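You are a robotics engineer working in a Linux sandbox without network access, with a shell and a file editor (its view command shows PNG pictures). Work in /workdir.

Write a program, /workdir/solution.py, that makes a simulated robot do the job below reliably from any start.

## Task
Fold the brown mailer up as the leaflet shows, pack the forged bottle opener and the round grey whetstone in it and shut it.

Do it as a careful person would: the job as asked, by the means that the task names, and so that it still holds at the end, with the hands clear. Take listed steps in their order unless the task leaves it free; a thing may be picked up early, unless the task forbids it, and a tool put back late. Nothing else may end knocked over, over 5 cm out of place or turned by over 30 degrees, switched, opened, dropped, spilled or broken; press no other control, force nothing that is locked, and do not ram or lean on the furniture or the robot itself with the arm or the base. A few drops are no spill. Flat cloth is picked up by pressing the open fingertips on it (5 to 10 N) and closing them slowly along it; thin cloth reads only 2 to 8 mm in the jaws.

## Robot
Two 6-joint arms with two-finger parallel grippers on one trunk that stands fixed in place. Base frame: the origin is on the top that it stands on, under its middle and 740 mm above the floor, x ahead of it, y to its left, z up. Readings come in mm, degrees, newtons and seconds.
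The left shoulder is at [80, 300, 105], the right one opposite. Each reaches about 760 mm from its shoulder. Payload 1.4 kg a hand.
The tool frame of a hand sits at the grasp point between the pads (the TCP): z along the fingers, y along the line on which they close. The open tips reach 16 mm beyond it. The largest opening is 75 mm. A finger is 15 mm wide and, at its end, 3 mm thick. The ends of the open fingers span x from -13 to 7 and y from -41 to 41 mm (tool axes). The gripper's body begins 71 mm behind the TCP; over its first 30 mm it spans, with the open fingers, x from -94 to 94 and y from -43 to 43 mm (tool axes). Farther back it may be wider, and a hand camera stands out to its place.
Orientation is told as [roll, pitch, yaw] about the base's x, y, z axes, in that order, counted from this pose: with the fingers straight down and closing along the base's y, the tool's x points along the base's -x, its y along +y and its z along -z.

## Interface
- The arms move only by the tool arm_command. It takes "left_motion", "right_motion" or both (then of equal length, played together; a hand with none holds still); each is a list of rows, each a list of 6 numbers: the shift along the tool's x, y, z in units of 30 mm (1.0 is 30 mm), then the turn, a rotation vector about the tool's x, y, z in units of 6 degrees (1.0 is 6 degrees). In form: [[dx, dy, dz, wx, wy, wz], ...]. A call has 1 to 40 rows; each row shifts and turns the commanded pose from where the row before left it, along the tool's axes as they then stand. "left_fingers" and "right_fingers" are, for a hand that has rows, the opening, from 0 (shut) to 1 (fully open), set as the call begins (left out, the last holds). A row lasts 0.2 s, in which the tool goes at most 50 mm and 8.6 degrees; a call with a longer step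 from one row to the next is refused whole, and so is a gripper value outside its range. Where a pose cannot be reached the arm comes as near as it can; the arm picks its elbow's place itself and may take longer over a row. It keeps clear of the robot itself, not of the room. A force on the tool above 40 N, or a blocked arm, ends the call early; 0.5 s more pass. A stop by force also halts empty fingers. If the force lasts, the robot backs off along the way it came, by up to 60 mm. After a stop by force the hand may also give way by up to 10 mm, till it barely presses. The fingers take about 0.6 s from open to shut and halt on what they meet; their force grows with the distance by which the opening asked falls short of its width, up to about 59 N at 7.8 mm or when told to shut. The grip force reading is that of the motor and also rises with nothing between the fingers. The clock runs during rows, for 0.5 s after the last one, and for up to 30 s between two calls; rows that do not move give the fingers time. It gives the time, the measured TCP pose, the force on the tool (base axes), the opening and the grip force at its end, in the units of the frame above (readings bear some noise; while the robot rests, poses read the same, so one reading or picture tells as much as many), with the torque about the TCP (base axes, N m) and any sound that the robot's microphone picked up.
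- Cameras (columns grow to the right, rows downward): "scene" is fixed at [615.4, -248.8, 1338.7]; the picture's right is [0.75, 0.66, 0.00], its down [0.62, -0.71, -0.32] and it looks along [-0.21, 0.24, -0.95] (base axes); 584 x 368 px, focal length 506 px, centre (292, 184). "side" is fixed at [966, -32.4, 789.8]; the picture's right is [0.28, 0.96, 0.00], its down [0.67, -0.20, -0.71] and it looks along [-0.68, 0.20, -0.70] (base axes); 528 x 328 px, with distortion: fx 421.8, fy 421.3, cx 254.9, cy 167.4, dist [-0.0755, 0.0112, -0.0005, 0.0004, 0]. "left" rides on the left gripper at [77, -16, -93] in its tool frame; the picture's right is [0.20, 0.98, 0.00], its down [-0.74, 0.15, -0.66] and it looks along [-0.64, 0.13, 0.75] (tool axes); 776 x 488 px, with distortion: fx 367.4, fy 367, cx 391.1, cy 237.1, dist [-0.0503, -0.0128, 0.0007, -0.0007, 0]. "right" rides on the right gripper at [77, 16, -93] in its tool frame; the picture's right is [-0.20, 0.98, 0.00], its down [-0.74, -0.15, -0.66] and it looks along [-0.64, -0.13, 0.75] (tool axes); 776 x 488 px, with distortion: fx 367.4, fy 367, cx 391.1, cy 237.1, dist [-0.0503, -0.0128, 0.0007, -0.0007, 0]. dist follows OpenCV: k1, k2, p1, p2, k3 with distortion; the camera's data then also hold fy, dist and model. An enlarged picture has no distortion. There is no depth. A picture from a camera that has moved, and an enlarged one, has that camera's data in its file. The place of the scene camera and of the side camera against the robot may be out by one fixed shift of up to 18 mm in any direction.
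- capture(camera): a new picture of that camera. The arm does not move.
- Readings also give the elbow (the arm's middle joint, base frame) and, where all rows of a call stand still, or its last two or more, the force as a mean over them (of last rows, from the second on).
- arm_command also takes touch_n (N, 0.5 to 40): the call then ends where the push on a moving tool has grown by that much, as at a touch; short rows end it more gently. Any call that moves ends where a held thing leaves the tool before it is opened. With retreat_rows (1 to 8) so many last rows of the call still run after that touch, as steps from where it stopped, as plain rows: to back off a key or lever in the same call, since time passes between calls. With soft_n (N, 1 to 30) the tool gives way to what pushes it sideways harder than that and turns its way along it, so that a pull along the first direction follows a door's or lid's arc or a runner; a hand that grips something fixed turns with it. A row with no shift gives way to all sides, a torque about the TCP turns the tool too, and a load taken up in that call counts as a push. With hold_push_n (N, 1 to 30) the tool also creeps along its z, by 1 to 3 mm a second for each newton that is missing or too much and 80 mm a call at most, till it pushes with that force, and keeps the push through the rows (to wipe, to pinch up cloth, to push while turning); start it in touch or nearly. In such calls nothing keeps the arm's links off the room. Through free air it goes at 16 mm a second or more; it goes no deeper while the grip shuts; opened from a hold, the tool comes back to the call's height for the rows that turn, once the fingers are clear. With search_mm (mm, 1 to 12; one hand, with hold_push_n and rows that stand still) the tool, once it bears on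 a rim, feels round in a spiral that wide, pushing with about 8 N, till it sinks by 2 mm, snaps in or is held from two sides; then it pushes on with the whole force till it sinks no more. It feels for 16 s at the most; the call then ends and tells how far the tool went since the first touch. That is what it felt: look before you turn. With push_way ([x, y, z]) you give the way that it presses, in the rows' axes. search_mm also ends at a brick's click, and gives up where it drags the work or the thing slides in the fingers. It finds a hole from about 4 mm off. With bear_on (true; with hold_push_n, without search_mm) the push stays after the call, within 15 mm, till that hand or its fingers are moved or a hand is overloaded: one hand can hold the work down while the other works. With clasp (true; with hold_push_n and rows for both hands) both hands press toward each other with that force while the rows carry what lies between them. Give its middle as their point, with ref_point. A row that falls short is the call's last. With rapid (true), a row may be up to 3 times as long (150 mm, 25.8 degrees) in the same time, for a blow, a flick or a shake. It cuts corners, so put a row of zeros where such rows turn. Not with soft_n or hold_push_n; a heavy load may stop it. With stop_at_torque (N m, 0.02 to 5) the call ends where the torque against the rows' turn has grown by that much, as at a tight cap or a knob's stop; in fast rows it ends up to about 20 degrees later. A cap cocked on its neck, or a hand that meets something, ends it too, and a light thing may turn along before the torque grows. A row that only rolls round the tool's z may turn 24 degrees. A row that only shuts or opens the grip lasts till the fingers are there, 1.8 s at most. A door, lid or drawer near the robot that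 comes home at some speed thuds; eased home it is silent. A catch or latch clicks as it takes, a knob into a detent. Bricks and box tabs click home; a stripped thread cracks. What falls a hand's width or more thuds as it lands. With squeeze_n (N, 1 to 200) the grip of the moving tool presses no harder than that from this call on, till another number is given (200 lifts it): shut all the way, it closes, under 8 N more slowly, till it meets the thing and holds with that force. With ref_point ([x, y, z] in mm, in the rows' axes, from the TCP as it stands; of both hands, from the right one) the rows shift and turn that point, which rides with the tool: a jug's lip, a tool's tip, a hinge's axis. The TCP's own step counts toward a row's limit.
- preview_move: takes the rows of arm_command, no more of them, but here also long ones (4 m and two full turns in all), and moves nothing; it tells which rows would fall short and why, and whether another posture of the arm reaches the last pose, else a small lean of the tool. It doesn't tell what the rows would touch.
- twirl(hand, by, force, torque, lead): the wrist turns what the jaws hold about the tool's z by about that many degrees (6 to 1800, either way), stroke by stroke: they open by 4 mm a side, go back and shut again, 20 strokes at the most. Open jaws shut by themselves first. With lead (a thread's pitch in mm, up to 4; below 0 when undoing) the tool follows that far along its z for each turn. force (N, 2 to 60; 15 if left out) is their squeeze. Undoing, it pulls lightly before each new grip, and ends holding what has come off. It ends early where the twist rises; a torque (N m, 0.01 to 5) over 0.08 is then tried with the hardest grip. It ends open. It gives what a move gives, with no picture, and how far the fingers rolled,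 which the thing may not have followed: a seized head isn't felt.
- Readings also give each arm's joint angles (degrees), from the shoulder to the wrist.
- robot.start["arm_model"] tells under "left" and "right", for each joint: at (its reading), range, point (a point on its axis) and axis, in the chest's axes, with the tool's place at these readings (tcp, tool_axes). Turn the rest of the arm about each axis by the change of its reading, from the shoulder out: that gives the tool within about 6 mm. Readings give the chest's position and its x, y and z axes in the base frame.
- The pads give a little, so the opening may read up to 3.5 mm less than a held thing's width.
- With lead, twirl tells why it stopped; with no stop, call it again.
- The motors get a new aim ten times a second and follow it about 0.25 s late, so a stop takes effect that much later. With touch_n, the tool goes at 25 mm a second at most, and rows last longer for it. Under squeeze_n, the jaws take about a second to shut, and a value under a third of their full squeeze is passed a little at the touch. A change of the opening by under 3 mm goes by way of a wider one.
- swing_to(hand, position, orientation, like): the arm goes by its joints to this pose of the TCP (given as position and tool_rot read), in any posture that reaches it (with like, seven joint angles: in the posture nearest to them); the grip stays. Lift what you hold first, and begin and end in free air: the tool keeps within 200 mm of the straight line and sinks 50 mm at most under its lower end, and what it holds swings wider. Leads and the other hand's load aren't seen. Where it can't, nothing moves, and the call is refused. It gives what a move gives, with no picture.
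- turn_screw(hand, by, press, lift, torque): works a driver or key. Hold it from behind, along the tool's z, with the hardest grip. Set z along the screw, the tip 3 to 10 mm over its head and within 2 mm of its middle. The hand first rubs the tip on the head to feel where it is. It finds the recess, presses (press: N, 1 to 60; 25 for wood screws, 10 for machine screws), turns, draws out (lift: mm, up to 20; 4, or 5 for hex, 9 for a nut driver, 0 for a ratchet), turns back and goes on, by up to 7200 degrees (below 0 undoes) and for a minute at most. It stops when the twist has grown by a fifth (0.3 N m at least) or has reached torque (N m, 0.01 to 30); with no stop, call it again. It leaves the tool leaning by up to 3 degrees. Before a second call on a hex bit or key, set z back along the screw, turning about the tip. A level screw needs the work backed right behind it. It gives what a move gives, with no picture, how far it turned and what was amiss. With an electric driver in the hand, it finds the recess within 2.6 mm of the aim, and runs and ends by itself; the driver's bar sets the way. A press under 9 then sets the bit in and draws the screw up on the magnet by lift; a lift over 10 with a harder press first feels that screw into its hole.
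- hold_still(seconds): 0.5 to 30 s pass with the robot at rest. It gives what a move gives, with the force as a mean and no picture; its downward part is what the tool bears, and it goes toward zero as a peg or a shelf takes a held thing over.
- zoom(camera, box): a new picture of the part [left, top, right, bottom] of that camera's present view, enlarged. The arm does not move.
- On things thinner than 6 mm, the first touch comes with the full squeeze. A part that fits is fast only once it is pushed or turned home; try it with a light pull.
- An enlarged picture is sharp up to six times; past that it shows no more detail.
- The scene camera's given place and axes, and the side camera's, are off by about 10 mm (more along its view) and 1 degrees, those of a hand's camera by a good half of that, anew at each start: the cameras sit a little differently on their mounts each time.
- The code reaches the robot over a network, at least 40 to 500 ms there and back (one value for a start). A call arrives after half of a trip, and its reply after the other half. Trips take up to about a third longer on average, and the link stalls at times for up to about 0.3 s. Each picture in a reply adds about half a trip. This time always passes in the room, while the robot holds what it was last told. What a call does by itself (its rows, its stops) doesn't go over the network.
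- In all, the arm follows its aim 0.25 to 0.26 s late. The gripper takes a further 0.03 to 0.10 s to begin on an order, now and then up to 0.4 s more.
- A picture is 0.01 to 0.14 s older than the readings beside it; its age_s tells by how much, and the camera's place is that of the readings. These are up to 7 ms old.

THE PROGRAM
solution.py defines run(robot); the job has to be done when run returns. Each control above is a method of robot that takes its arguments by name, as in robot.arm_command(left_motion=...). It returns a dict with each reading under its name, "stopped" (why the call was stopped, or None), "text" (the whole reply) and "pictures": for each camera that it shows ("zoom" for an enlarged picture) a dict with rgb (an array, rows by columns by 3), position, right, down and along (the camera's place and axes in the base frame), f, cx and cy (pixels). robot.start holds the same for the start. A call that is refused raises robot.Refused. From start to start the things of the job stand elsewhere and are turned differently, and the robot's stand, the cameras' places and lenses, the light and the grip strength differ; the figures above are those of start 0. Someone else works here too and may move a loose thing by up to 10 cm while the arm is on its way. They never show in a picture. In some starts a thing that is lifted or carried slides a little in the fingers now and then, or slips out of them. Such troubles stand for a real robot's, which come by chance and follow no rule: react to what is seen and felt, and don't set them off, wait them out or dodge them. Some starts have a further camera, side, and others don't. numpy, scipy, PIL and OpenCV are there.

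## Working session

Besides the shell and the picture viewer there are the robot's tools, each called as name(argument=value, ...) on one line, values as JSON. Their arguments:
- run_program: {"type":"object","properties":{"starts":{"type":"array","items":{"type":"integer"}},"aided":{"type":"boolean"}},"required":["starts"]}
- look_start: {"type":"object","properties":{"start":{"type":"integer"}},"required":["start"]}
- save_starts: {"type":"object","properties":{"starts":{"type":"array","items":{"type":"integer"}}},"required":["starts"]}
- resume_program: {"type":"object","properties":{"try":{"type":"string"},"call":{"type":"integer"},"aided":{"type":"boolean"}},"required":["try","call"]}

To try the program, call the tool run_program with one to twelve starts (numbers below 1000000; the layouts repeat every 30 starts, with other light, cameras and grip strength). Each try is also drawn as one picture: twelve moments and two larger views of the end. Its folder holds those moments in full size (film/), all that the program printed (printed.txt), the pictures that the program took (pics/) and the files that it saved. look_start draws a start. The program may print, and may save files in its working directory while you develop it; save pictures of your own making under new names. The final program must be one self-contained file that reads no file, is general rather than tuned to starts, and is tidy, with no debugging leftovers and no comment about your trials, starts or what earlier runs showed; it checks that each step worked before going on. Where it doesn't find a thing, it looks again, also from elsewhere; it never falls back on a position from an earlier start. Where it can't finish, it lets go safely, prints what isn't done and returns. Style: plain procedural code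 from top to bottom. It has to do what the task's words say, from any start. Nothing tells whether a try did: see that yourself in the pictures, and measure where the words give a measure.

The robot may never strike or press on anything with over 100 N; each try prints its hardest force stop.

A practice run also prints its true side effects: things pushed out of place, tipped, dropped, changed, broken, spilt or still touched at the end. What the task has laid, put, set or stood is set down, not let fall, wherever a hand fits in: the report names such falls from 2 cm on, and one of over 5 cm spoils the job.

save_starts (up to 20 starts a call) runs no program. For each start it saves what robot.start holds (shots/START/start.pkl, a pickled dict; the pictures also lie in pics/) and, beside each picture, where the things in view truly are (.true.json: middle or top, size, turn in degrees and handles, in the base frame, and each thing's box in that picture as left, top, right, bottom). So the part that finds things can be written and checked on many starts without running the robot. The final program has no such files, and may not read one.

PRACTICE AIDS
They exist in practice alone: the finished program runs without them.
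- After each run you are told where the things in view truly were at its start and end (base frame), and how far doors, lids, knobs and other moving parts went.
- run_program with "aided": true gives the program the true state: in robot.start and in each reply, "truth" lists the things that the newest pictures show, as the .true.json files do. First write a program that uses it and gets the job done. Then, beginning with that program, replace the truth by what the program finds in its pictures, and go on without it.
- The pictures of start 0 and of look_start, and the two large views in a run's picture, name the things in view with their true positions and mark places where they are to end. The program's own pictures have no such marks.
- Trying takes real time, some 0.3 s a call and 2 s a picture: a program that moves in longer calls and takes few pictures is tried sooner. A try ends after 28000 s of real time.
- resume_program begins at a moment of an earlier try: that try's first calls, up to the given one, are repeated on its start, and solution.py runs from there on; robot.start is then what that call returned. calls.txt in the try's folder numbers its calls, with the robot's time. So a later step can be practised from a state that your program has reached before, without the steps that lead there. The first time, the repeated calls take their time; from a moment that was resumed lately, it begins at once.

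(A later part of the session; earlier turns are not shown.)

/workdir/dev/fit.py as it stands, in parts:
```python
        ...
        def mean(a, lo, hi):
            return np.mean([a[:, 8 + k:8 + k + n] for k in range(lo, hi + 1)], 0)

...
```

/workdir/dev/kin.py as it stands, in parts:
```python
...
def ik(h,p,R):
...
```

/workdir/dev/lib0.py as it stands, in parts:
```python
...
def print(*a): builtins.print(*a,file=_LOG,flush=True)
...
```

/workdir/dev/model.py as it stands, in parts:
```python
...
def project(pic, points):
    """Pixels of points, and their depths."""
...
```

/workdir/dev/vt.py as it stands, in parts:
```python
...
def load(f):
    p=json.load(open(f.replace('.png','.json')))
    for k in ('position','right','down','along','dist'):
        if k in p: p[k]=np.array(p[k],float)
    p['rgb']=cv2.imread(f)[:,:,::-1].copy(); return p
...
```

```bash
cd /workdir && cat dev/kin.py dev/model.py dev/fit.py dev/vt.py dev/dry.py
```

```text
import numpy as np
# closed-form arm model
LIM=np.array([[-148,173],[-88,118],[2,175],[-88,88],[2,178],[-118,118]],float)
UPPER,FORE,FORE_A,HAND,TOOL=264.0,252.24,np.radians(13.76),74.0,np.array([44.1,0,165.9])
def Rz(a): c,s=np.cos(a),np.sin(a); return np.array([[c,-s,0],[s,c,0],[0,0,1.]])
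def Ry(a): c,s=np.cos(a),np.sin(a); return np.array([[c,0,s],[0,1,0],[-s,0,c]])
def Rx(a): c,s=np.cos(a),np.sin(a); return np.array([[1,0,0],[0,c,-s],[0,s,c]])
SIDE={'left':1,'right':-1}
def fk(h,q,pts=False):
    s=SIDE[h]; q=np.radians(q); A=Rz(-s*q[0]); o=np.array([60,300.*s,105])
    sh=o+A@[20,0,0]; el=sh+A@Ry(q[1])@[0,0,UPPER]; w4=el+A@Ry(q[1]+q[2]-FORE_A)@[0,0,FORE]
    P=A@Ry(q[1]+q[2]+q[3]); w5=w4+P@[0,0,HAND]
    R=P@Rx(-s*(q[4]-np.pi/2))@Rz(-s*q[5])
    p=w5+R@TOOL
    return (p,R,[sh,el,w4,w5,P]) if pts else (p,R)
def ik(h,p,R):
    s=SIDE[h]; w=p-R@TOOL-np.array([60,300.*s,105]); a=np.arctan2(w[1],w[0]); M=Rz(-a)@R
    b=np.arcsin(np.clip(-M[1,2],-1,1)); phi=np.arctan2(M[0,2],M[2,2])%(2*np.pi); g=np.arctan2(M[1,0],M[1,1])
    r=np.hypot(w[0],w[1])-20-HAND*np.sin(phi); z=w[2]-HAND*np.cos(phi); d=np.hypot(r,z)
    c=(d*d-UPPER**2-FORE**2)/(2*UPPER*FORE)
    e=np.arccos(np.clip(c,-1,1)); q2=np.arctan2(r,z)-np.arctan2(FORE*np.sin(e),UPPER+FORE*np.cos(e)); q3=e+FORE_A
    q=np.degrees([-s*a,q2,q3,phi-q2-q3,np.pi/2-s*b,-s*g])
    m=min(np.min(q-LIM[:,0]),np.min(LIM[:,1]-q),(UPPER+FORE-d)/1.0)
    return q,m
import numpy as np
import cv2
from scipy.spatial.transform import Rotation


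def spin(axis, degrees):
    """Rotation matrix about an axis."""
    axis = np.asarray(axis, float)
    return Rotation.from_rotvec(axis / np.linalg.norm(axis) * np.radians(degrees)).as_matrix()


def unit(v):
    v = np.asarray(v, float)
    return v / np.linalg.norm(v)


def mirrored(half):
    """A whole outline from its half on the +x side."""
    return half + [(-x, y) for x, y in reversed(half)]


# The mailer's cut, lying flat: x along the box, y toward the lid. A panel has a
# parent, a point on its crease, the way it lies from that crease, and an outline.
CARD = 3.0
PANELS = {
    "base": (None, (0, 0), (0, 1), mirrored([(98.3, -52.5), (98.3, 52.5)])),
    "front": ("base", (0, -52.5), (0, -1), mirrored([(95.2, -111.1), (95.2, -52.5)])),
    "back": ("base", (0, 52.5), (0, 1), mirrored([(95.2, 52.5), (95.2, 111.4)])),
    "lid": ("back", (0, 111.4), (0, 1), mirrored([(87.6, 111.4), (87.6, 213.3)])),
    "tuck": ("lid", (0, 213.3), (0, 1), mirrored(
        [(82.4, 213.3), (82.4, 245), (80.4, 254), (74.5, 261.5), (61.5, 265.5)])),
}
EAR = [(95.2, 55.5), (139.7, 55.8), (142.9, 58.9), (142.9, 93.2), (118.2, 107.5), (95.2, 109)]
for tag, sx in (("+", 1), ("-", -1)):
    for name, parent, crease, outline in (
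            ("front ear", "front", 95.2, [(x, -y) for x, y in reversed(EAR)]),
            ("back ear", "back", 95.2, EAR),
            ("outer", "base", 98.3, [(98.3, -53.4), (157.4, -53.5), (157.4, 53.5), (98.3, 53.4)]),
            ("top", "outer" + tag, 157.4, [(157.4, -49.6), (164.1, -49.3), (164.1, 49.3), (157.4, 49.6)]),
            ("inner", "top" + tag, 164.1, [(164.1, -49.3), (220.5, -46.5), (220.5, 46.5), (164.1, 49.3)]),
            ("wing", "lid", 87.6, [(87.6, 114), (96.5, 115.3), (111.4, 124.2), (124.8, 138.6),
                                   (136.6, 157.1), (136.7, 188.3), (87.6, 206.1)])):
        PANELS[name + tag] = (parent, (sx * crease, 0), (sx, 0), [(sx * x, y) for x, y in outline][::sx])
NAMES = list(PANELS)
SLOTS = [[(sx * 89.2, sy * 16.5), (sx * 94, sy * 16.5), (sx * 94, sy * 38.5), (sx * 89.2, sy * 38.5)][::-sx * sy]
         for sx in (1, -1) for sy in (1, -1)]
NOTCH = [(-10.8 * np.cos(a), -111.1 + 10.8 * np.sin(a)) for a in np.linspace(0.1, np.pi - 0.1, 6)]


def panel_frames(folds):
    """Each panel's turn and shift from the flat cut, for fold angles in degrees."""
    turns, shifts = np.tile(np.eye(3), (len(NAMES), 1, 1)), np.zeros((len(NAMES), 3))
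    for i, name in enumerate(NAMES[1:], 1):
        parent, (px, py), (dx, dy), _ = PANELS[name]
        j, a = NAMES.index(parent), np.radians(folds.get(name, 0.0))
        k = np.array([[0, 0, -dx], [0, 0, -dy], [dx, dy, 0.0]])
        turn = np.eye(3) + np.sin(a) * k + (1 - np.cos(a)) * k @ k
        pivot = np.array([px, py, CARD / 2])
        turns[i], shifts[i] = turns[j] @ turn, shifts[j] + turns[j] @ (pivot - turn @ pivot)
    return turns, shifts


def inside(name, xy, margin=0.0):
    """Which flat points lie within a panel's outline."""
    a = np.array(PANELS[name][3], float)
    e = np.roll(a, -1, 0) - a
    n = np.stack([e[:, 1], -e[:, 0]], 1) / np.linalg.norm(e, axis=1)[:, None]
    return np.all(xy @ n.T - np.sum(a * n, 1) < margin, axis=-1)


def edge_samples(step):
    """Points along cut edges and creases: panel, place, outward normal, panel beyond a crease or -1."""
    rows = []
    loops = [(i, PANELS[name][3] + PANELS[name][3][:1]) for i, name in enumerate(NAMES)]
    loops += [(0, slot + slot[:1]) for slot in SLOTS] + [(1, NOTCH)]
    for i, loop in loops:
        for a, b in zip(np.array(loop[:-1], float), np.array(loop[1:], float)):
            length = np.linalg.norm(b - a)
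            normal = np.array([b[1] - a[1], a[0] - b[0]]) / length
            count = int(round(length / step))
            for t in (np.arange(count) + 0.5) / max(count, 1):
                p = a + t * (b - a)
                beyond = [j for j, other in enumerate(NAMES) if j != i and inside(other, p + 0.7 * normal)]
                if NAMES[i] == "front" and loop is not NOTCH and p[1] < -110 and abs(p[0]) < 12:
                    continue
                if beyond and PANELS[NAMES[beyond[0]]][0] != NAMES[i]:
                    continue
                rows.append((i, *p, *normal, beyond[0] if beyond else -1))
    rows = np.array(rows)
    return rows[:, 0].astype(int), rows[:, 1:3], rows[:, 3:5], rows[:, 5].astype(int)


def project(pic, points):
    """Pixels of points, and their depths."""
    d = (np.asarray(points, float) - pic["position"]) @ np.stack([pic["right"], pic["down"], pic["along"]], 1)
    z = np.maximum(d[..., 2], 1e-3)
    x, y = d[..., 0] / z, d[..., 1] / z
    if "dist" in pic:
        k1, k2, p1, p2, k3 = pic["dist"]
        r2 = np.minimum(x * x + y * y, 2.2)
        k = 1 + r2 * (k1 + r2 * (k2 + r2 * k3))
        x, y = x * k + 2 * p1 * x * y + p2 * (r2 + 2 * x * x), y * k + p1 * (r2 + 2 * y * y) + 2 * p2 * x * y
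    return np.stack([pic["cx"] + pic["f"] * x, pic["cy"] + pic.get("fy", pic["f"]) * y], -1), d[..., 2]


def rays(pic, pixels):
    """Directions in which pixels look."""
    k = np.array([[pic["f"], 0, pic["cx"]], [0, pic.get("fy", pic["f"]), pic["cy"]], [0, 0, 1]], float)
    xy = cv2.undistortPoints(np.asarray(pixels, float).reshape(-1, 1, 2), k, np.asarray(pic.get("dist", np.zeros(5)), float))[:, 0]
    return xy[:, :1] * pic["right"] + xy[:, 1:] * pic["down"] + pic["along"]


def moved(pic, turn, shift, about):
    """The picture with its camera turned about a point and shifted."""
    out = dict(pic)
    out["position"] = about + turn @ (pic["position"] - about) + shift
    for key in ("right", "down", "along"):
        out[key] = turn @ pic[key]
    return out


def sample(image, uv):
    """Values of an image at pixels of any shape."""
    flat = uv.reshape(-1, uv.shape[-2], 2).astype(np.float32)
    out = cv2.remap(image, flat[..., 0], flat[..., 1], cv2.INTER_LINEAR, borderMode=cv2.BORDER_REPLICATE)
    return out.reshape(uv.shape[:-1] + image.shape[2:])


def tint(rgb):
    """Log brightness and two log colour ratios."""
    g = np.log(rgb.astype(np.float32) + 6)
    return np.stack([g.mean(-1), g[..., 0] - g[..., 1], g[..., 1] - g[..., 2]], -1)


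EDGES = edge_samples(4.0)


def hidden(eye, points, own, turns, shifts):
    """Which points (box frame) lie behind some panel other than their own."""
    out = np.zeros(len(points), bool)
    for i, name in enumerate(NAMES):
        e, p = (eye - shifts[i]) @ turns[i], (points - shifts[i]) @ turns[i]
        t = (CARD / 2 - e[2]) / np.where(np.abs(p[:, 2] - e[2]) < 1e-6, 1e-6, p[:, 2] - e[2])
        hit = e[:2] + t[:, None] * (p[:, :2] - e[:2])
        out |= (own != i) & (t > 0) & (t < 1) & inside(name, hit, 0.5) & (np.abs(p[:, 2] - CARD / 2) > 1.6)
    return out


def fit_view(pic, folds, loose, turn_sd, shift_sd, about, reaches=(40, 24, 12, 6, 4, 3), block=None):
    """Fits a camera (given in the box's frame) and the loose folds {name: spread} to the edges in a picture."""
    panel, xy, normal, beyond = EDGES
    colour = tint(cv2.GaussianBlur(pic["rgb"], (0, 0), 0.8))
    height, width = colour.shape[:2]
    keys = list(loose)
    spread = np.concatenate([np.broadcast_to(turn_sd, 3), np.broadcast_to(shift_sd, 3), [loose[k] for k in keys]])
    x = np.zeros(len(spread))

    def state(x):
        turn = Rotation.from_rotvec(np.radians(x[:3])).as_matrix()
        return moved(pic, turn, x[3:6], about), {**folds, **{k: folds.get(k, 0) + d for k, d in zip(keys, x[6:])}}

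    def place(x, flat, index):
        cam, f = state(x)
        turns, shifts = panel_frames(f)
        return project(cam, np.einsum("nij,nj->ni", turns[index], flat) + shifts[index])

    brown = None
    for reach in reaches:
        cam, f = state(x)
        turns, shifts = panel_frames(f)
        eyes = np.einsum("nji,nj->ni", turns, cam["position"] - shifts)
        face = np.where(eyes[:, 2] > CARD / 2, CARD, 0.0)
        flat = np.c_[xy, face[panel]]
        uv, depth = place(x, flat, panel)
        along = place(x, flat + np.c_[-normal[:, 1], normal[:, 0], 0 * depth], panel)[0] - uv
        inward = place(x, flat - np.c_[normal, 0 * depth], panel)[0] - uv
        across = np.stack([along[:, 1], -along[:, 0]], 1) / (np.linalg.norm(along, axis=1)[:, None] + 1e-9)
        across *= -np.sign(np.sum(across * inward, 1))[:, None]
        scale = -np.sum(across * inward, 1)
        points = np.einsum("nij,nj->ni", turns[panel], flat) + shifts[panel]
        ok = (depth > 30) & (uv[:, 0] > 3) & (uv[:, 0] < width - 4) & (uv[:, 1] > 3) & (uv[:, 1] < height - 4)
        ok &= ~hidden(cam["position"], points, panel, turns, shifts) & (scale > 0.12 * pic["f"] / np.maximum(depth, 1))
        if block is not None:
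            ok &= sample(block, uv[None])[0] == 0
        if ok.sum() < 12:
            return None
        index, flat, uv, across, scale, crease = panel[ok], flat[ok], uv[ok], across[ok], scale[ok], beyond[ok]
        steps = np.arange(-reach - 8, reach + 8.1, 1.0)
        line = sample(colour, uv[:, None] + across[:, None] * steps[None, :, None])
        if brown is None or reach < 20:
            within = sample(colour, (uv - across * np.minimum(8 * scale, 25)[:, None])[None])[0]
            warm = within[within[:, 1] > 0.02]
            if len(warm) < 8:
                return None
            warm = warm[warm[:, 1] + warm[:, 2] >= np.percentile(warm[:, 1] + warm[:, 2], 40)]
            brown = np.median(warm, 0)
        like = np.clip(1.3 - np.hypot((line[..., 1] - brown[1]) / 0.16, (line[..., 2] - brown[2]) / 0.22), 0, 1)
        like *= np.clip((line[..., 0] - brown[0] + 1.3) / 0.4, 0, 1)
        n = 2 * reach + 1

        def mean(a, lo, hi):
            return np.mean([a[:, 8 + k:8 + k + n] for k in range(lo, hi + 1)], 0)

        wide = 7 if reach > 15 else 3
        card_in, card_out = mean(like, -wide, -1), mean(like, 1, wide)
        jump = mean(line, 1, 1) - mean(line, -1, -1)
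        sharp = np.sqrt(jump[..., 0] ** 2 + 2 * jump[..., 1] ** 2 + 2 * jump[..., 2] ** 2)
        valley = np.minimum(mean(line[..., 0], -8, -5), mean(line[..., 0], 5, 8)) - mean(line[..., 0], -1, 1)
        bent = np.array([j >= 0 and abs(f.get(NAMES[j], 0)) > 20 for j in crease])
        cut = np.clip(card_in - card_out, 0, 1) if reach > 15 else np.minimum(sharp * 4, 1 + sharp / 4) * card_in
        score = np.where((crease < 0)[:, None], cut,
                         np.where(bent[:, None], np.minimum(sharp * 6, 1 + sharp / 4), np.clip(valley * 12, 0, 2)) * card_in * card_out)
        offsets = steps[8:8 + n]
        best = np.argmax(score * np.exp(-0.5 * (offsets / reach) ** 2), 1)
        rows = np.arange(len(best))
        a, b, c = (score[rows, np.clip(best + k, 0, n - 1)] for k in (-1, 0, 1))
        found = offsets[best] + np.clip(0.5 * (a - c) / np.minimum(a - 2 * b + c, -1e-6), -0.5, 0.5)
        weight = np.clip((b - 0.2) / 0.5, 0, 1) * (best > 0) * (best < n - 1) * np.where(crease < 0, 1.0, 0.4)
        target = uv + across * found[:, None]
        for tight in (0.6, 0.35, 0.25):
            now = place(x, flat, index)[0]
            miss = np.sum((target - now) * across, 1)
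            slope = np.stack([np.sum((place(x + 0.05 * e, flat, index)[0] - now) * across, 1) / 0.05 for e in np.eye(len(x))], 1)
            noise = max(tight * reach, 1.0)
            w = weight / (1 + (miss / noise) ** 2) ** 2 / (2.5 * noise) ** 2
            info = slope.T @ (slope * w[:, None]) + np.diag(1 / spread ** 2)
            x += np.linalg.solve(info, slope.T @ (w * miss) - x / spread ** 2)
    cam, f = state(x)
    good = (np.abs(miss) < 1.5) & (weight > 0.2)
    return {"camera": cam, "folds": f, "change": x, "sd": np.sqrt(np.diag(np.linalg.inv(info))), "good": int(good.sum()),
            "share": good.mean(), "seen": np.bincount(index, minlength=len(NAMES)),
            "hits": np.bincount(index[good], minlength=len(NAMES)), "marks": (now, good)}
import sys,json,re,pickle,glob,os,time
exec(open('/workdir/dev/model.py').read()+open('/workdir/dev/fit.py').read())
np.set_printoptions(precision=1,suppress=True,linewidth=200)
def load(f):
    p=json.load(open(f.replace('.png','.json')))
    for k in ('position','right','down','along','dist'):
        if k in p: p[k]=np.array(p[k],float)
    p['rgb']=cv2.imread(f)[:,:,::-1].copy(); return p
def tobox(p,c,yaw):
    B=spin((0,0,1),-yaw); return moved(p,B,-B@np.array([c[0],c[1],0.]),np.zeros(3))
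def draw(r):
    im=r['camera']['rgb'][:,:,::-1].copy()
    for u,g in zip(*r['marks']): cv2.circle(im,(int(round(u[0]*16)),int(round(u[1]*16))),20,(0,255,0) if g else (0,0,255),-1,cv2.LINE_AA,4)
    return im
def tile(ims,cols,w,out='/workdir/tmp/s.png'):
    ims=[cv2.resize(i,(w,int(w*0.63)),interpolation=cv2.INTER_AREA) for i in ims]
    while len(ims)%cols: ims.append(ims[0]*0)
    cv2.imwrite(out,np.vstack([np.hstack(ims[i:i+cols]) for i in range(0,len(ims),cols)]))
def campose(p,h):
    M=np.stack([p['right'],p['down'],p['along']],1)
    s=1 if h=='left' else -1
    K=np.array([[0.2*s,0.98,0],[-0.74,0.15*s,-0.66],[-0.64,0.13*s,0.75]]).T
    u,_,v=np.linalg.svd(M@K.T); R=u@v
    return p['position']-R@np.array([77,-16*s,-93]),R
import sys,pickle,json,glob,os,numpy as np
sys.path.insert(0,'/workdir/dev')
from kin import *
from scipy.spatial.transform import Rotation as Ro
R0=np.diag([-1.,1,-1])
class Mock:
    class Refused(Exception): pass
    def __init__(s,i):
        s.start=pickle.load(open(f'/workdir/shots/{i}/start.pkl','rb')); T={}
        for f in glob.glob(f'/workdir/shots/{i}/pics/*.true.json'):
            for t in json.load(open(f))['things']: T[t['name']]=t
        s.start['truth']=list(T.values()); s.t=0
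        s.P={h:(np.array(s.start[h+'_position']),Ro.from_euler('xyz',s.start[h+'_tool_rot'],degrees=True).as_matrix()@R0) for h in SIDE}
    def rep(s):
        r=dict(s.start); r['time']=round(s.t,1); r['text']=''
        for h,(p,R) in s.P.items():
            r[h+'_position']=p.tolist(); r[h+'_tool_rot']=Ro.from_matrix(R@R0).as_euler('xyz',degrees=True).tolist(); r[h+'_mean force']=[0,0,0]
        return r
    def arm_command(s,**k):
        for h in SIDE:
            p,R=s.P[h]; worst=(99,)
            for r in k.get(h+'_motion',[]):
                p=p+R@np.array(r[:3])*30; R=R@Ro.from_rotvec(np.radians(np.array(r[3:])*6)).as_matrix(); s.t+=0.2
                q,m=ik(h,p,R)
                if m<worst[0]: worst=(m,q,p)
            if worst[0]<2: sys.stdout.write(f'LIMIT {h} t={s.t:.1f} {worst}\n')
            s.P[h]=(p,R)
        s.t+=0.5
        return s.rep()
    def hold_still(s,seconds): s.t+=seconds; return s.rep()
    def capture(s,camera): return {'pictures':s.start['pictures']}
    def zoom(s,camera,box): return {'pictures':{'zoom':s.start['pictures'][camera]}}
os.chdir('/workdir/tmp'); g={}
exec(open('/workdir/solution.py').read(),g); m=Mock(int(sys.argv[1]))
try: g['run'](m); print('dry ok',m.t)
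except SystemExit: print(open('log.txt').read()[-300:])
```

```bash
cd /workdir && cat dev/e5.py dev/e4.py; cat runs/011_start17/log.txt; ls runs/011_start17 runs/011_start17/*/ | head -70; cat shots/3/pics/000_scene.true.json | head -c 5000
```

```text
def run(robot):
    init(robot)
    c,B=S['frame']=box(); W=lambda *p:c+B@np.array(p,float); V=lambda *p:B@np.array(p,float)
    Rr=tool(V(0.45,-0.15,-1),V(-1,0.0,0)); h='left'
    jgo('right',*tip(W(35,45,60),Rr),f=0)
    go('right',[shift('right',(0,0,-78))],step=8,wait=2); brief('right')
    Rl=tool(V(-0.45,0.4,-1),V(1,0,0)); X=45
    jgo(h,*tip(W(X,-122,40),Rl),f=0)
    go(h,[shift(h,(0,0,-43))],step=8,wait=1); brief(h); cap(h)
    for y,z in [(-100,-3),(-88,-3),(-88,8),(-88,18),(-86,28),(-78,38),(-62,44),(-45,46),(-35,46)]:
        go(h,[tip(W(X,y,z),Rl)],step=4,wait=0); brief(h,(y,z))
    cap(h); brief(h)
    go(h,[tip(W(X,-120,45),Rl)],step=6,wait=3); brief(h,'off')
    for i in range(2): note(robot.hold_still(seconds=3)); brief(h)
    cap(h)
def run(robot):
    init(robot)
    h='left'; X=40
    for bias in (3,6,0,9):
        c,B=box(); W=lambda *p:c+B@np.array(p,float); V=lambda *p:B@np.array(p,float)
        Rv=tool(V(-0.1,0,-1),V(1,0,0))
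        tilt=lambda a: rot(V(1,0,0),a)@Rv      # positive: the outer finger goes down
        loc=lambda t:B.T@(tipnow(h,t)-c)
        def show(): print('   A',loc((0,-S['r'][h+'_width']/2,16)),'B',loc((0,S['r'][h+'_width']/2,16))); angles()
        R=tilt(bias)
        jgo(h,*tip(W(X,-80,40),R),f=1)
        go(h,[tip(W(X,-80,12),R)],step=8); settle(h,*tip(W(X,-80,12),R),n=1); cap(h); show()
        go(h,[shift(h,(0,0,-30))],step=6,wait=1); show(); cap(h)
        go(h,[],wait=8,f=0.0,squeeze_n=5); show(); cap(h)
        p,R=S['cmd'][h]; A=p+R@np.array([0,-30,16.])
        for a in (6,12,20,30):
            go(h,[tip(A,rot(V(1,0,0),-a)@R,(0,-30,16))],turn=3,wait=1); show()
        cap(h)
        if S['truth']['front wall']['now']>8: break
        go(h,[shift(h,(0,0,50))],f=1)
    else: return
    go(h,[tip(W(X,-52,-8),Rv)],turn=3,step=4,wait=2,f=0,squeeze_n=10); show(); cap(h)
    go(h,[],wait=4,f=0,squeeze_n=30); show()
    go(h,[tip(W(X,-52.5,8),Rv)],wait=1,step=4); show()
    for a in (0,20,40,55):
        Rt=tilt(-a); d=-Rt[:,2]
        go(h,[],wait=4,f=0,squeeze_n=30); show()
        go(h,[tip(W(X,-52.5,1.5)+d*8,Rt)],turn=4,wait=2); show(); cap(h)
        go(h,[tip(W(X,-52.5,1.5)+np.array([0,0,10]),Rv)],turn=4,wait=2,f=1); show()
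        note(robot.hold_still(seconds=4)); show(); cap(h)
 7.2 r tip [36.4 44.5 12.4] F [-6.5  2.2 19.9] w 0.0 | [186.0, 3.0, 2.0] 74.0 0 {}
 14.4 l tip [  44.5 -124.2    6.4] F [ 0.2 -0.3  5.4] w 0.0 | [186.0, 4.0, 2.0] 74.0 0 {}
(-100, -3) 17.0 l tip [  44.  -121.1    5.8] F [ 1.5 -6.2  5.6] w 0.0 | [186.0, 4.0, 2.0] 74.0 0 {}
(-88, -3) 18.5 l tip [  44.2 -120.3    5.3] F [ 2.5 -6.1  6.2] w 0.0 | [186.0, 4.0, 2.0] 74.0 0 {}
(-88, 8) 20.0 l tip [  43.  -111.6    6.3] F [ 1.2 -2.6 -0.4] w 0.0 | [186.0, 4.0, 2.0] 74.0 0 {}
(-88, 18) 21.4 l tip [ 48.9 -92.5  13.5] F [ 0.2 -0.1 -0.2] w 0.0 | [186.0, 4.0, 2.0] 74.0 0 {}
(-86, 28) 23.0 l tip [ 49.8 -85.3  19. ] F [-0.1  1.8 -0.9] w 0.0 | [186.0, 4.0, 2.0] 74.0 0 {}
(-78, 38) 24.6 l tip [ 47.4 -81.8  32.3] F [-0.9 -3.4 -0.3] w 0.0 | [186.0, 4.0, 2.0] 74.0 0 {}
(-62, 44) 26.5 l tip [ 48.3 -64.4  40.2] F [-1.  -1.4 -0.7] w 0.0 | [186.0, 4.0, 2.0] 74.0 0 {}
(-45, 46) 28.4 l tip [ 47.8 -47.   42.7] F [-0.  -2.8 -0.7] w 0.0 | [186.0, 4.0, 2.0] 74.0 0 {}
(-35, 46) 30.0 l tip [ 48.1 -38.   43. ] F [-0.9 -2.2  0.1] w 0.0 | [186.0, 4.0, 2.0] 74.0 0 {}
 30.0 l tip [ 48.1 -38.   43. ] F [-0.9 -2.2  0.1] w 0.0 | [186.0, 4.0, 2.0] 74.0 0 {}
off 35.0 l tip [  43.2 -118.3   47.5] F [-0.1  2.9 -0.8] w 0.0 | [186.0, 4.0, 2.0] 74.0 0 {}
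 38.9 l tip [  43.3 -118.5   47.5] F [ 0.7  2.1 -0.4] w 0.0 | [187.0, 5.0, 2.0] 74.0 0 {}
 42.8 l tip [  43.3 -118.7   47.6] F [-0.4  1.5 -0.8] w 0.0 | [187.0, 5.0, 2.0] 74.0 0 {}
runs/011_start17:
calls.txt
film
film.png
log.pkl
log.txt
pics
printed.txt
solution.py

runs/011_start17/film/:
00_0s.png
01_7s.png
02_7s.png
03_14s.png
04_20s.png
05_20s.png
06_27s.png
07_27s.png
08_35s.png
09_43s.png
10_43s.png
11_44s.png

runs/011_start17/pics/:
000_left.json
000_left.png
000_right.json
000_right.png
000_scene.json
000_scene.png
000_side.json
000_side.png
007_left.json
007_left.png
019_left.json
019_left.png
025_left.json
025_left.png
{"time_s": 0.0, "things": [{"name": "brown mailer", "centre": [362.0, 213.0, 2.0], "size": [196.0, 105.0, 3.0], "yaw": 75.0, "tilt": 0, "foot_top_z": [0.0, 3.0], "box": [229, 149, 290, 213]}, {"name": "forged bottle opener", "centre": [224.0, -74.0, 9.0], "size": [133.0, 42.0, 17.0], "yaw": -151.0, "tilt": 0, "foot_top_z": [0.0, 17.0], "box": [163, 244, 208, 263]}, {"name": "brown mailer inside", "top": [358.0, 214.0, 3.0], "size": [152.0, 78.0], "yaw": 75.0}, {"name": "round grey whetstone", "centre": [612.0, 291.0, 9.0], "size": [55.0, 55.0, 17.0], "yaw": -126.0, "tilt": 0, "foot_top_z": [0.0, 17.0], "box": [332, 169, 350, 187]}, {"name": "brown mailer right outer wall", "centre": [396.0, 336.0, 2.0], "moves": "turns", "axis": [0.96, -0.26, 0.0], "pivot": [388.0, 308.0, 2.0], "now": -0.0, "shut_open": [90.0, 0.0], "box": [263, 135, 293, 164]}, {"name": "brown mailer right front ear", "centre": [471.0, 305.0, 2.0], "handles": [[472.0, 323.0, 2.0]], "moves": "turns", "axis": [0.96, -0.26, 0.0], "pivot": [467.0, 283.0, 2.0], "now": -0.0, "shut_open": [90.0, 0.0], "box": [290, 158, 307, 173]}, {"name": "brown mailer right wall top", "centre": [404.0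, 368.0, 2.0], "moves": "turns", "axis": [0.96, -0.26, 0.0], "pivot": [403.0, 365.0, 2.0], "now": 0.0, "shut_open": [90.0, 0.0]}, {"name": "brown mailer right back ear", "centre": [315.0, 348.0, 2.0], "handles": [[324.0, 364.0, 2.0]], "moves": "turns", "axis": [0.96, -0.26, 0.0], "pivot": [307.0, 326.0, 2.0], "now": 0.0, "shut_open": [90.0, 0.0], "box": [249, 133, 269, 149]}, {"name": "brown mailer right inner wall", "centre": [413.0, 399.0, 2.0], "handles": [[418.0, 420.0, 2.0]], "moves": "turns", "axis": [0.96, -0.26, 0.0], "pivot": [405.0, 371.0, 2.0], "now": 0.0, "shut_open": [90.0, 0.0]}, {"name": "brown mailer front wall", "centre": [441.0, 191.0, 2.0], "moves": "turns", "axis": [-0.26, -0.96, 0.0], "pivot": [412.0, 199.0, 2.0], "now": -0.0, "shut_open": [90.0, 0.0], "box": [257, 165, 305, 222]}, {"name": "brown mailer back wall", "centre": [282.0, 235.0, 2.0], "moves": "turns", "axis": [0.26, 0.96, 0.0], "pivot": [311.0, 227.0, 2.0], "now": -0.0, "shut_open": [90.0, 0.0], "box": [214, 141, 263, 195]}, {"name": "brown mailer right lid wing", "centre": [233.0, 361.0, 2.0], "handles": [[229.0, 383.0, 2.0]], "moves": "turns", "axis": [0.96, -0.26, 0.0], "pivot": [230.0, 339.0, 2.0], "now": 0.0, "shut_open": [90.0, 0.0], "box": [224, 121, 248, 142]}, {"name": "brown mailer lid", "centre": [205.0, 256.0, 2.0], "moves": "turns", "axis": [0.26, 0.96, 0.0], "pivot": [254.0, 242.0, 2.0], "now": -0.0, "shut_open": [90.0, 0.0], "box": [191, 129, 246, 184]}, {"name": "brown mailer left outer wall", "centre": [328.0, 89.0, 2.0], "moves": "turns", "axis": [-0.96, 0.26, 0.0], "pivot": [336.0, 118.0, 2.0], "now": -0.0, "shut_open": [90.0, 0.0], "box": [217, 196, 256, 229]}, {"name": "brown mailer left front ear", "centre": [408.0, 78.0, 2.0], "handles": [[400.0, 62.0, 2.0]], "moves":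 "turns", "axis": [-0.96, 0.26, 0.0], "pivot": [416.0, 100.0, 2.0], "now": -0.0, "shut_open": [90.0, 0.0], "box": [250, 212, 272, 231]}, {"name": "brown mailer left back ear", "centre": [253.0, 121.0, 2.0], "handles": [[252.0, 103.0, 2.0]], "moves": "turns", "axis": [-0.96, 0.26, 0.0], "pivot": [257.0, 143.0, 2.0], "now": 0.0, "shut_open": [90.0, 0.0], "box": [210, 186, 229, 206]}]}
```

View /workdir/start0/pics/000_side.png

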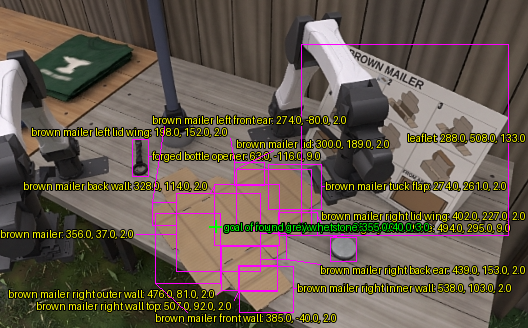

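View /workdir/tmp/s.png

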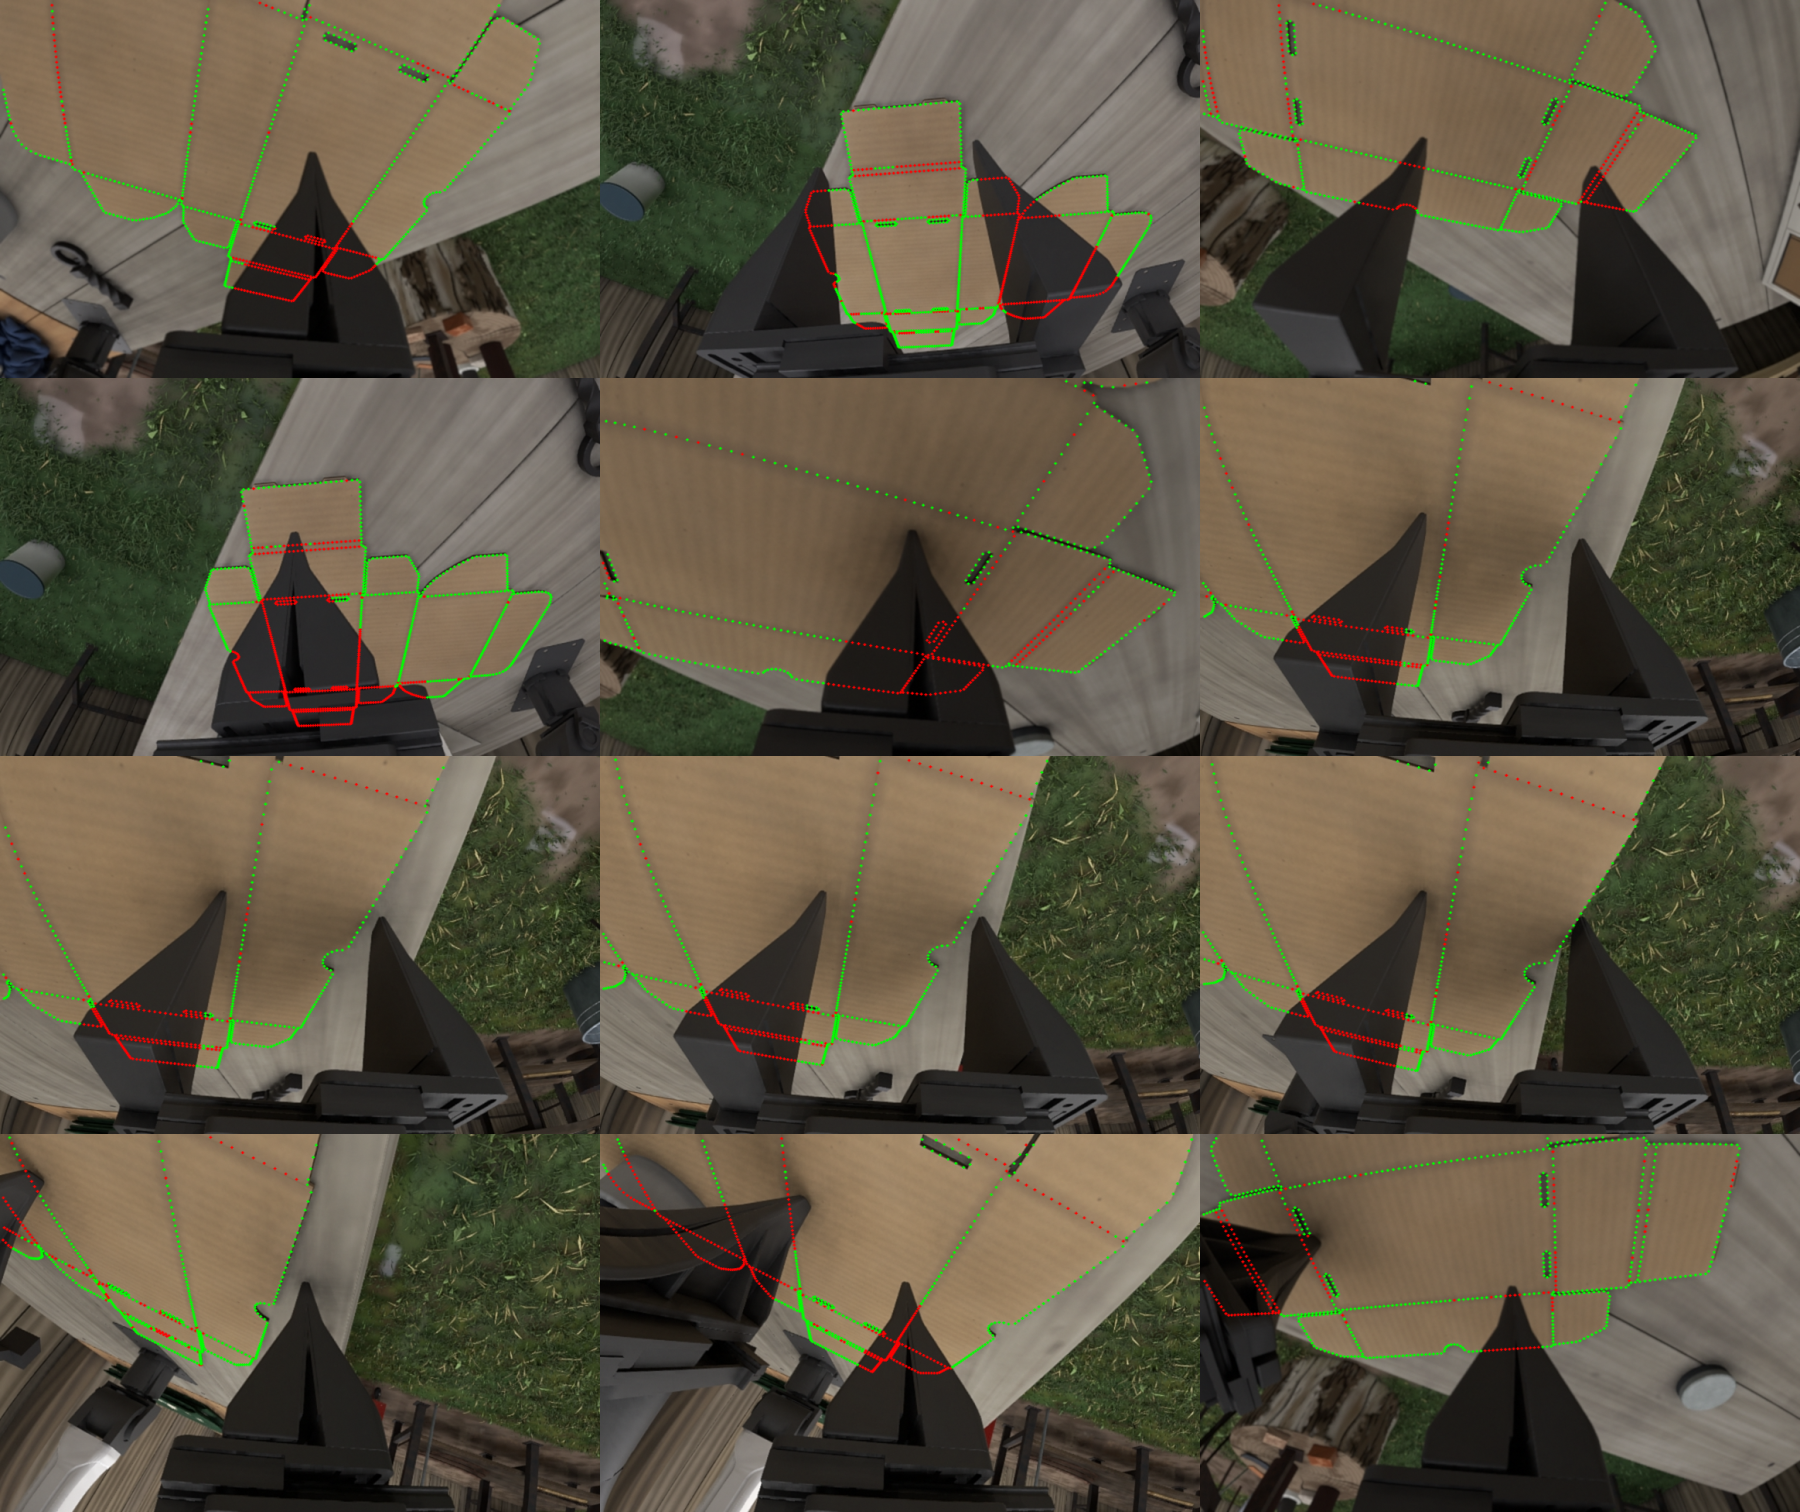

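```bash
cd /workdir && cat > tmp/f1.py <<'E'
exec(open('/workdir/dev/vt.py').read())
ims=[]
for s in (0,2,3,4,6,7,8,9):
    for h in ('left','right'):
        st=pickle.load(open(f'shots/{s}/start.pkl','rb')); p=st['pictures'][h]
        from scipy.spatial.transform import Rotation as Ro
        R=Ro.from_euler('xyz',st[h+'_tool_rot'],degrees=True).as_matrix()@np.diag([-1.,1,-1]); c=np.array(st[h+'_position'])
        M=np.stack([p['right'],p['down'],p['along']],1)
        if s<3: print(s,h,np.round(R.T@(p['position']-c),2).tolist(),np.round(R.T@M,4).T.tolist(),p['f'],p['cx'],p['cy'],p['rgb'].shape)
        for sy in(-1,1):
            P=np.array([c+R@[x,sy*y,16] for x in(-6,7) for y in(37.5,40.5)]); uv=project(p,P)[0]; m=uv.mean(0).astype(int)
            im=p['rgb'][m[1]-30:m[1]+40,m[0]-35:m[0]+35,::-1]; im=(255*(im/255.)**0.6).astype(np.uint8)
            im=cv2.resize(im,None,fx=3,fy=3,interpolation=cv2.INTER_CUBIC)
            for u in uv: cv2.circle(im,tuple(((u-m+[35,30]+.5)*3).astype(int).tolist()),2,(0,0,255),-1)
            ims.append(im)
cv2.imwrite('tmp/s.png',np.vstack([np.hstack(ims[i:i+8]) for i in range(0,32,8)]))
E
python3 tmp/f1.py; python3 - <<'E'
import pickle,sys,numpy as np
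sys.path.insert(0,'/workdir/dev')
from kin import *
np.set_printoptions(precision=2,suppress=True,linewidth=200)
L=pickle.load(open('/workdir/runs/011_start17/log.pkl','rb'))
for h,a,kw,cmd,r in L:
    q=np.delete(r[h+'_joint angles'],2); print(h,q,q-ik(h,*cmd[h])[0],r[h+'_contact_force'])
print(L[-1][-1]['text'])
E
```

```text
0 left [77.55, -16.15, -92.75] [[0.2055, 0.9786, -0.0007], [-0.7381, 0.1545, -0.6567], [-0.6426, 0.1355, 0.7542]] 367.4 391.1 237.1 (488, 776, 3)
0 right [77.17, 15.55, -93.98] [[-0.2014, 0.9795, -0.0014], [-0.7388, -0.1529, -0.6562], [-0.6431, -0.1311, 0.7545]] 367.4 391.1 237.1 (488, 776, 3)
2 left [77.65, -15.91, -92.92] [[0.2028, 0.9793, -0.0005], [-0.7393, 0.1525, -0.6559], [-0.6422, 0.1334, 0.7549]] 367.4 391.1 237.1 (488, 776, 3)
2 right [77.26, 15.01, -93.37] [[-0.203, 0.9792, -0.0013], [-0.7384, -0.154, -0.6564], [-0.6431, -0.1322, 0.7544]] 367.4 391.1 237.1 (488, 776, 3)
right [ 79.7   8.  108.9  40.3  99.5   2. ] [-0.35  0.59 -0.45  0.42 -0.73 -0.12] [0.2, 3.0, 0.5]
right [ 80.4  10.2 117.9  27.6 101.1   2.3] [ 0.35 -3.66 -2.83  5.54  0.87  0.18] [-3.9, -5.6, 19.9]
left [ 40.   40.2  68.   81.7  60.9 -63.8] [-0.13 -0.76  0.67 -0.27  0.37  0.35] [-2.5, 1.1, -0.5]
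left [ 40.1  41.8  73.2  74.4  60.8 -63.9] [-0.03 -0.87 -1.1   1.11  0.27  0.25] [0.3, 0.1, 5.4]
left [ 40.4  37.   80.7  67.7  60.8 -63.8] [-0.98 -0.82 -1.82 -1.53  0.48 -1.07] [6.4, -0.3, 5.6]
left [ 40.6  34.4  84.5  64.   61.3 -63.3] [-1.52 -0.93 -2.12 -3.21  1.1  -1.4 ] [6.5, 0.7, 6.2]
left [ 41.4  34.3  84.8  65.3  61.5 -63. ] [-0.72 -0.29 -0.4  -4.06  1.3  -1.1 ] [2.8, 0.4, -0.4]
left [ 41.6  34.3  84.1  70.6  61.  -62.8] [-0.52  0.31  0.29 -0.75  0.8  -0.9 ] [0.2, 0.2, -0.2]
left [ 41.9  33.8  83.8  72.6  60.8 -62.3] [-0.35  0.76  0.81 -0.44  0.62 -0.55] [-1.8, 0.4, -0.9]
left [ 42.4  31.7  83.9  73.4  60.7 -61.8] [-0.36  0.84 -0.17 -0.45  0.6  -0.64] [3.0, -1.8, -0.3]
left [ 43.5  28.1  87.7  73.1  60.5 -60.5] [-0.36  0.87 -0.46  0.33  0.56 -0.59] [1.1, -1.4, -0.7]
left [ 44.8  24.4  92.6  71.2  60.3 -59.1] [-0.31  0.73 -0.26  0.3   0.53 -0.62] [2.7, -0.8, -0.7]
left [ 45.5  22.5  95.1  70.   60.2 -58.3] [-0.4   0.82 -0.57  0.37  0.53 -0.73] [1.9, -1.5, 0.1]
left [ 40.5  39.7  67.6  82.5  60.4 -63.7] [ 0.26 -0.65  0.38 -0.14 -0.11  0.33] [-2.8, 0.7, -0.8]
time: 35.0
left_position: [318.5, 16.4, 61.2]
left_tool_rot: [-23.2, -21.1, -97.2]
left_contact_force: [-2.8, 0.7, -0.8]
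left_mean force: [-2.74, 1.43, -0.82]
left_torque: [-0.03, -0.02, 0.02]
left_width: 0.0
left_grip_force: 39.7
left_joint angles: [40.5, 39.7, 0.0, 67.6, 82.5, 60.4, -63.7]
left_elbow: [203.5, 176.3, 308.1]
right_position: [149.4, 45.2, 26.8]
right_tool_rot: [-10.4, -25.2, 78.1]
right_contact_force: [-2.8, -4.9, 17.7]
right_mean force: [-3.38, -5.29, 18.85]
right_torque: [-0.19, 0.03, 0.0]
right_width: 0.0
right_grip_force: 34.0
right_joint angles: [80.5, 10.1, 0.0, 118.1, 27.0, 101.5, 2.2]
right_elbow: [73.3, -235.8, 365.2]
left joints allow a turn about the tool's z of: [50.0, -190.0]
chest position: [-0.0, -0.1, 105.0]
chest axes: [[1.0, 0.0, 0.0001], [0.0, 1.0, 0.0], [-0.0001, 0.0, 1.0]]
```

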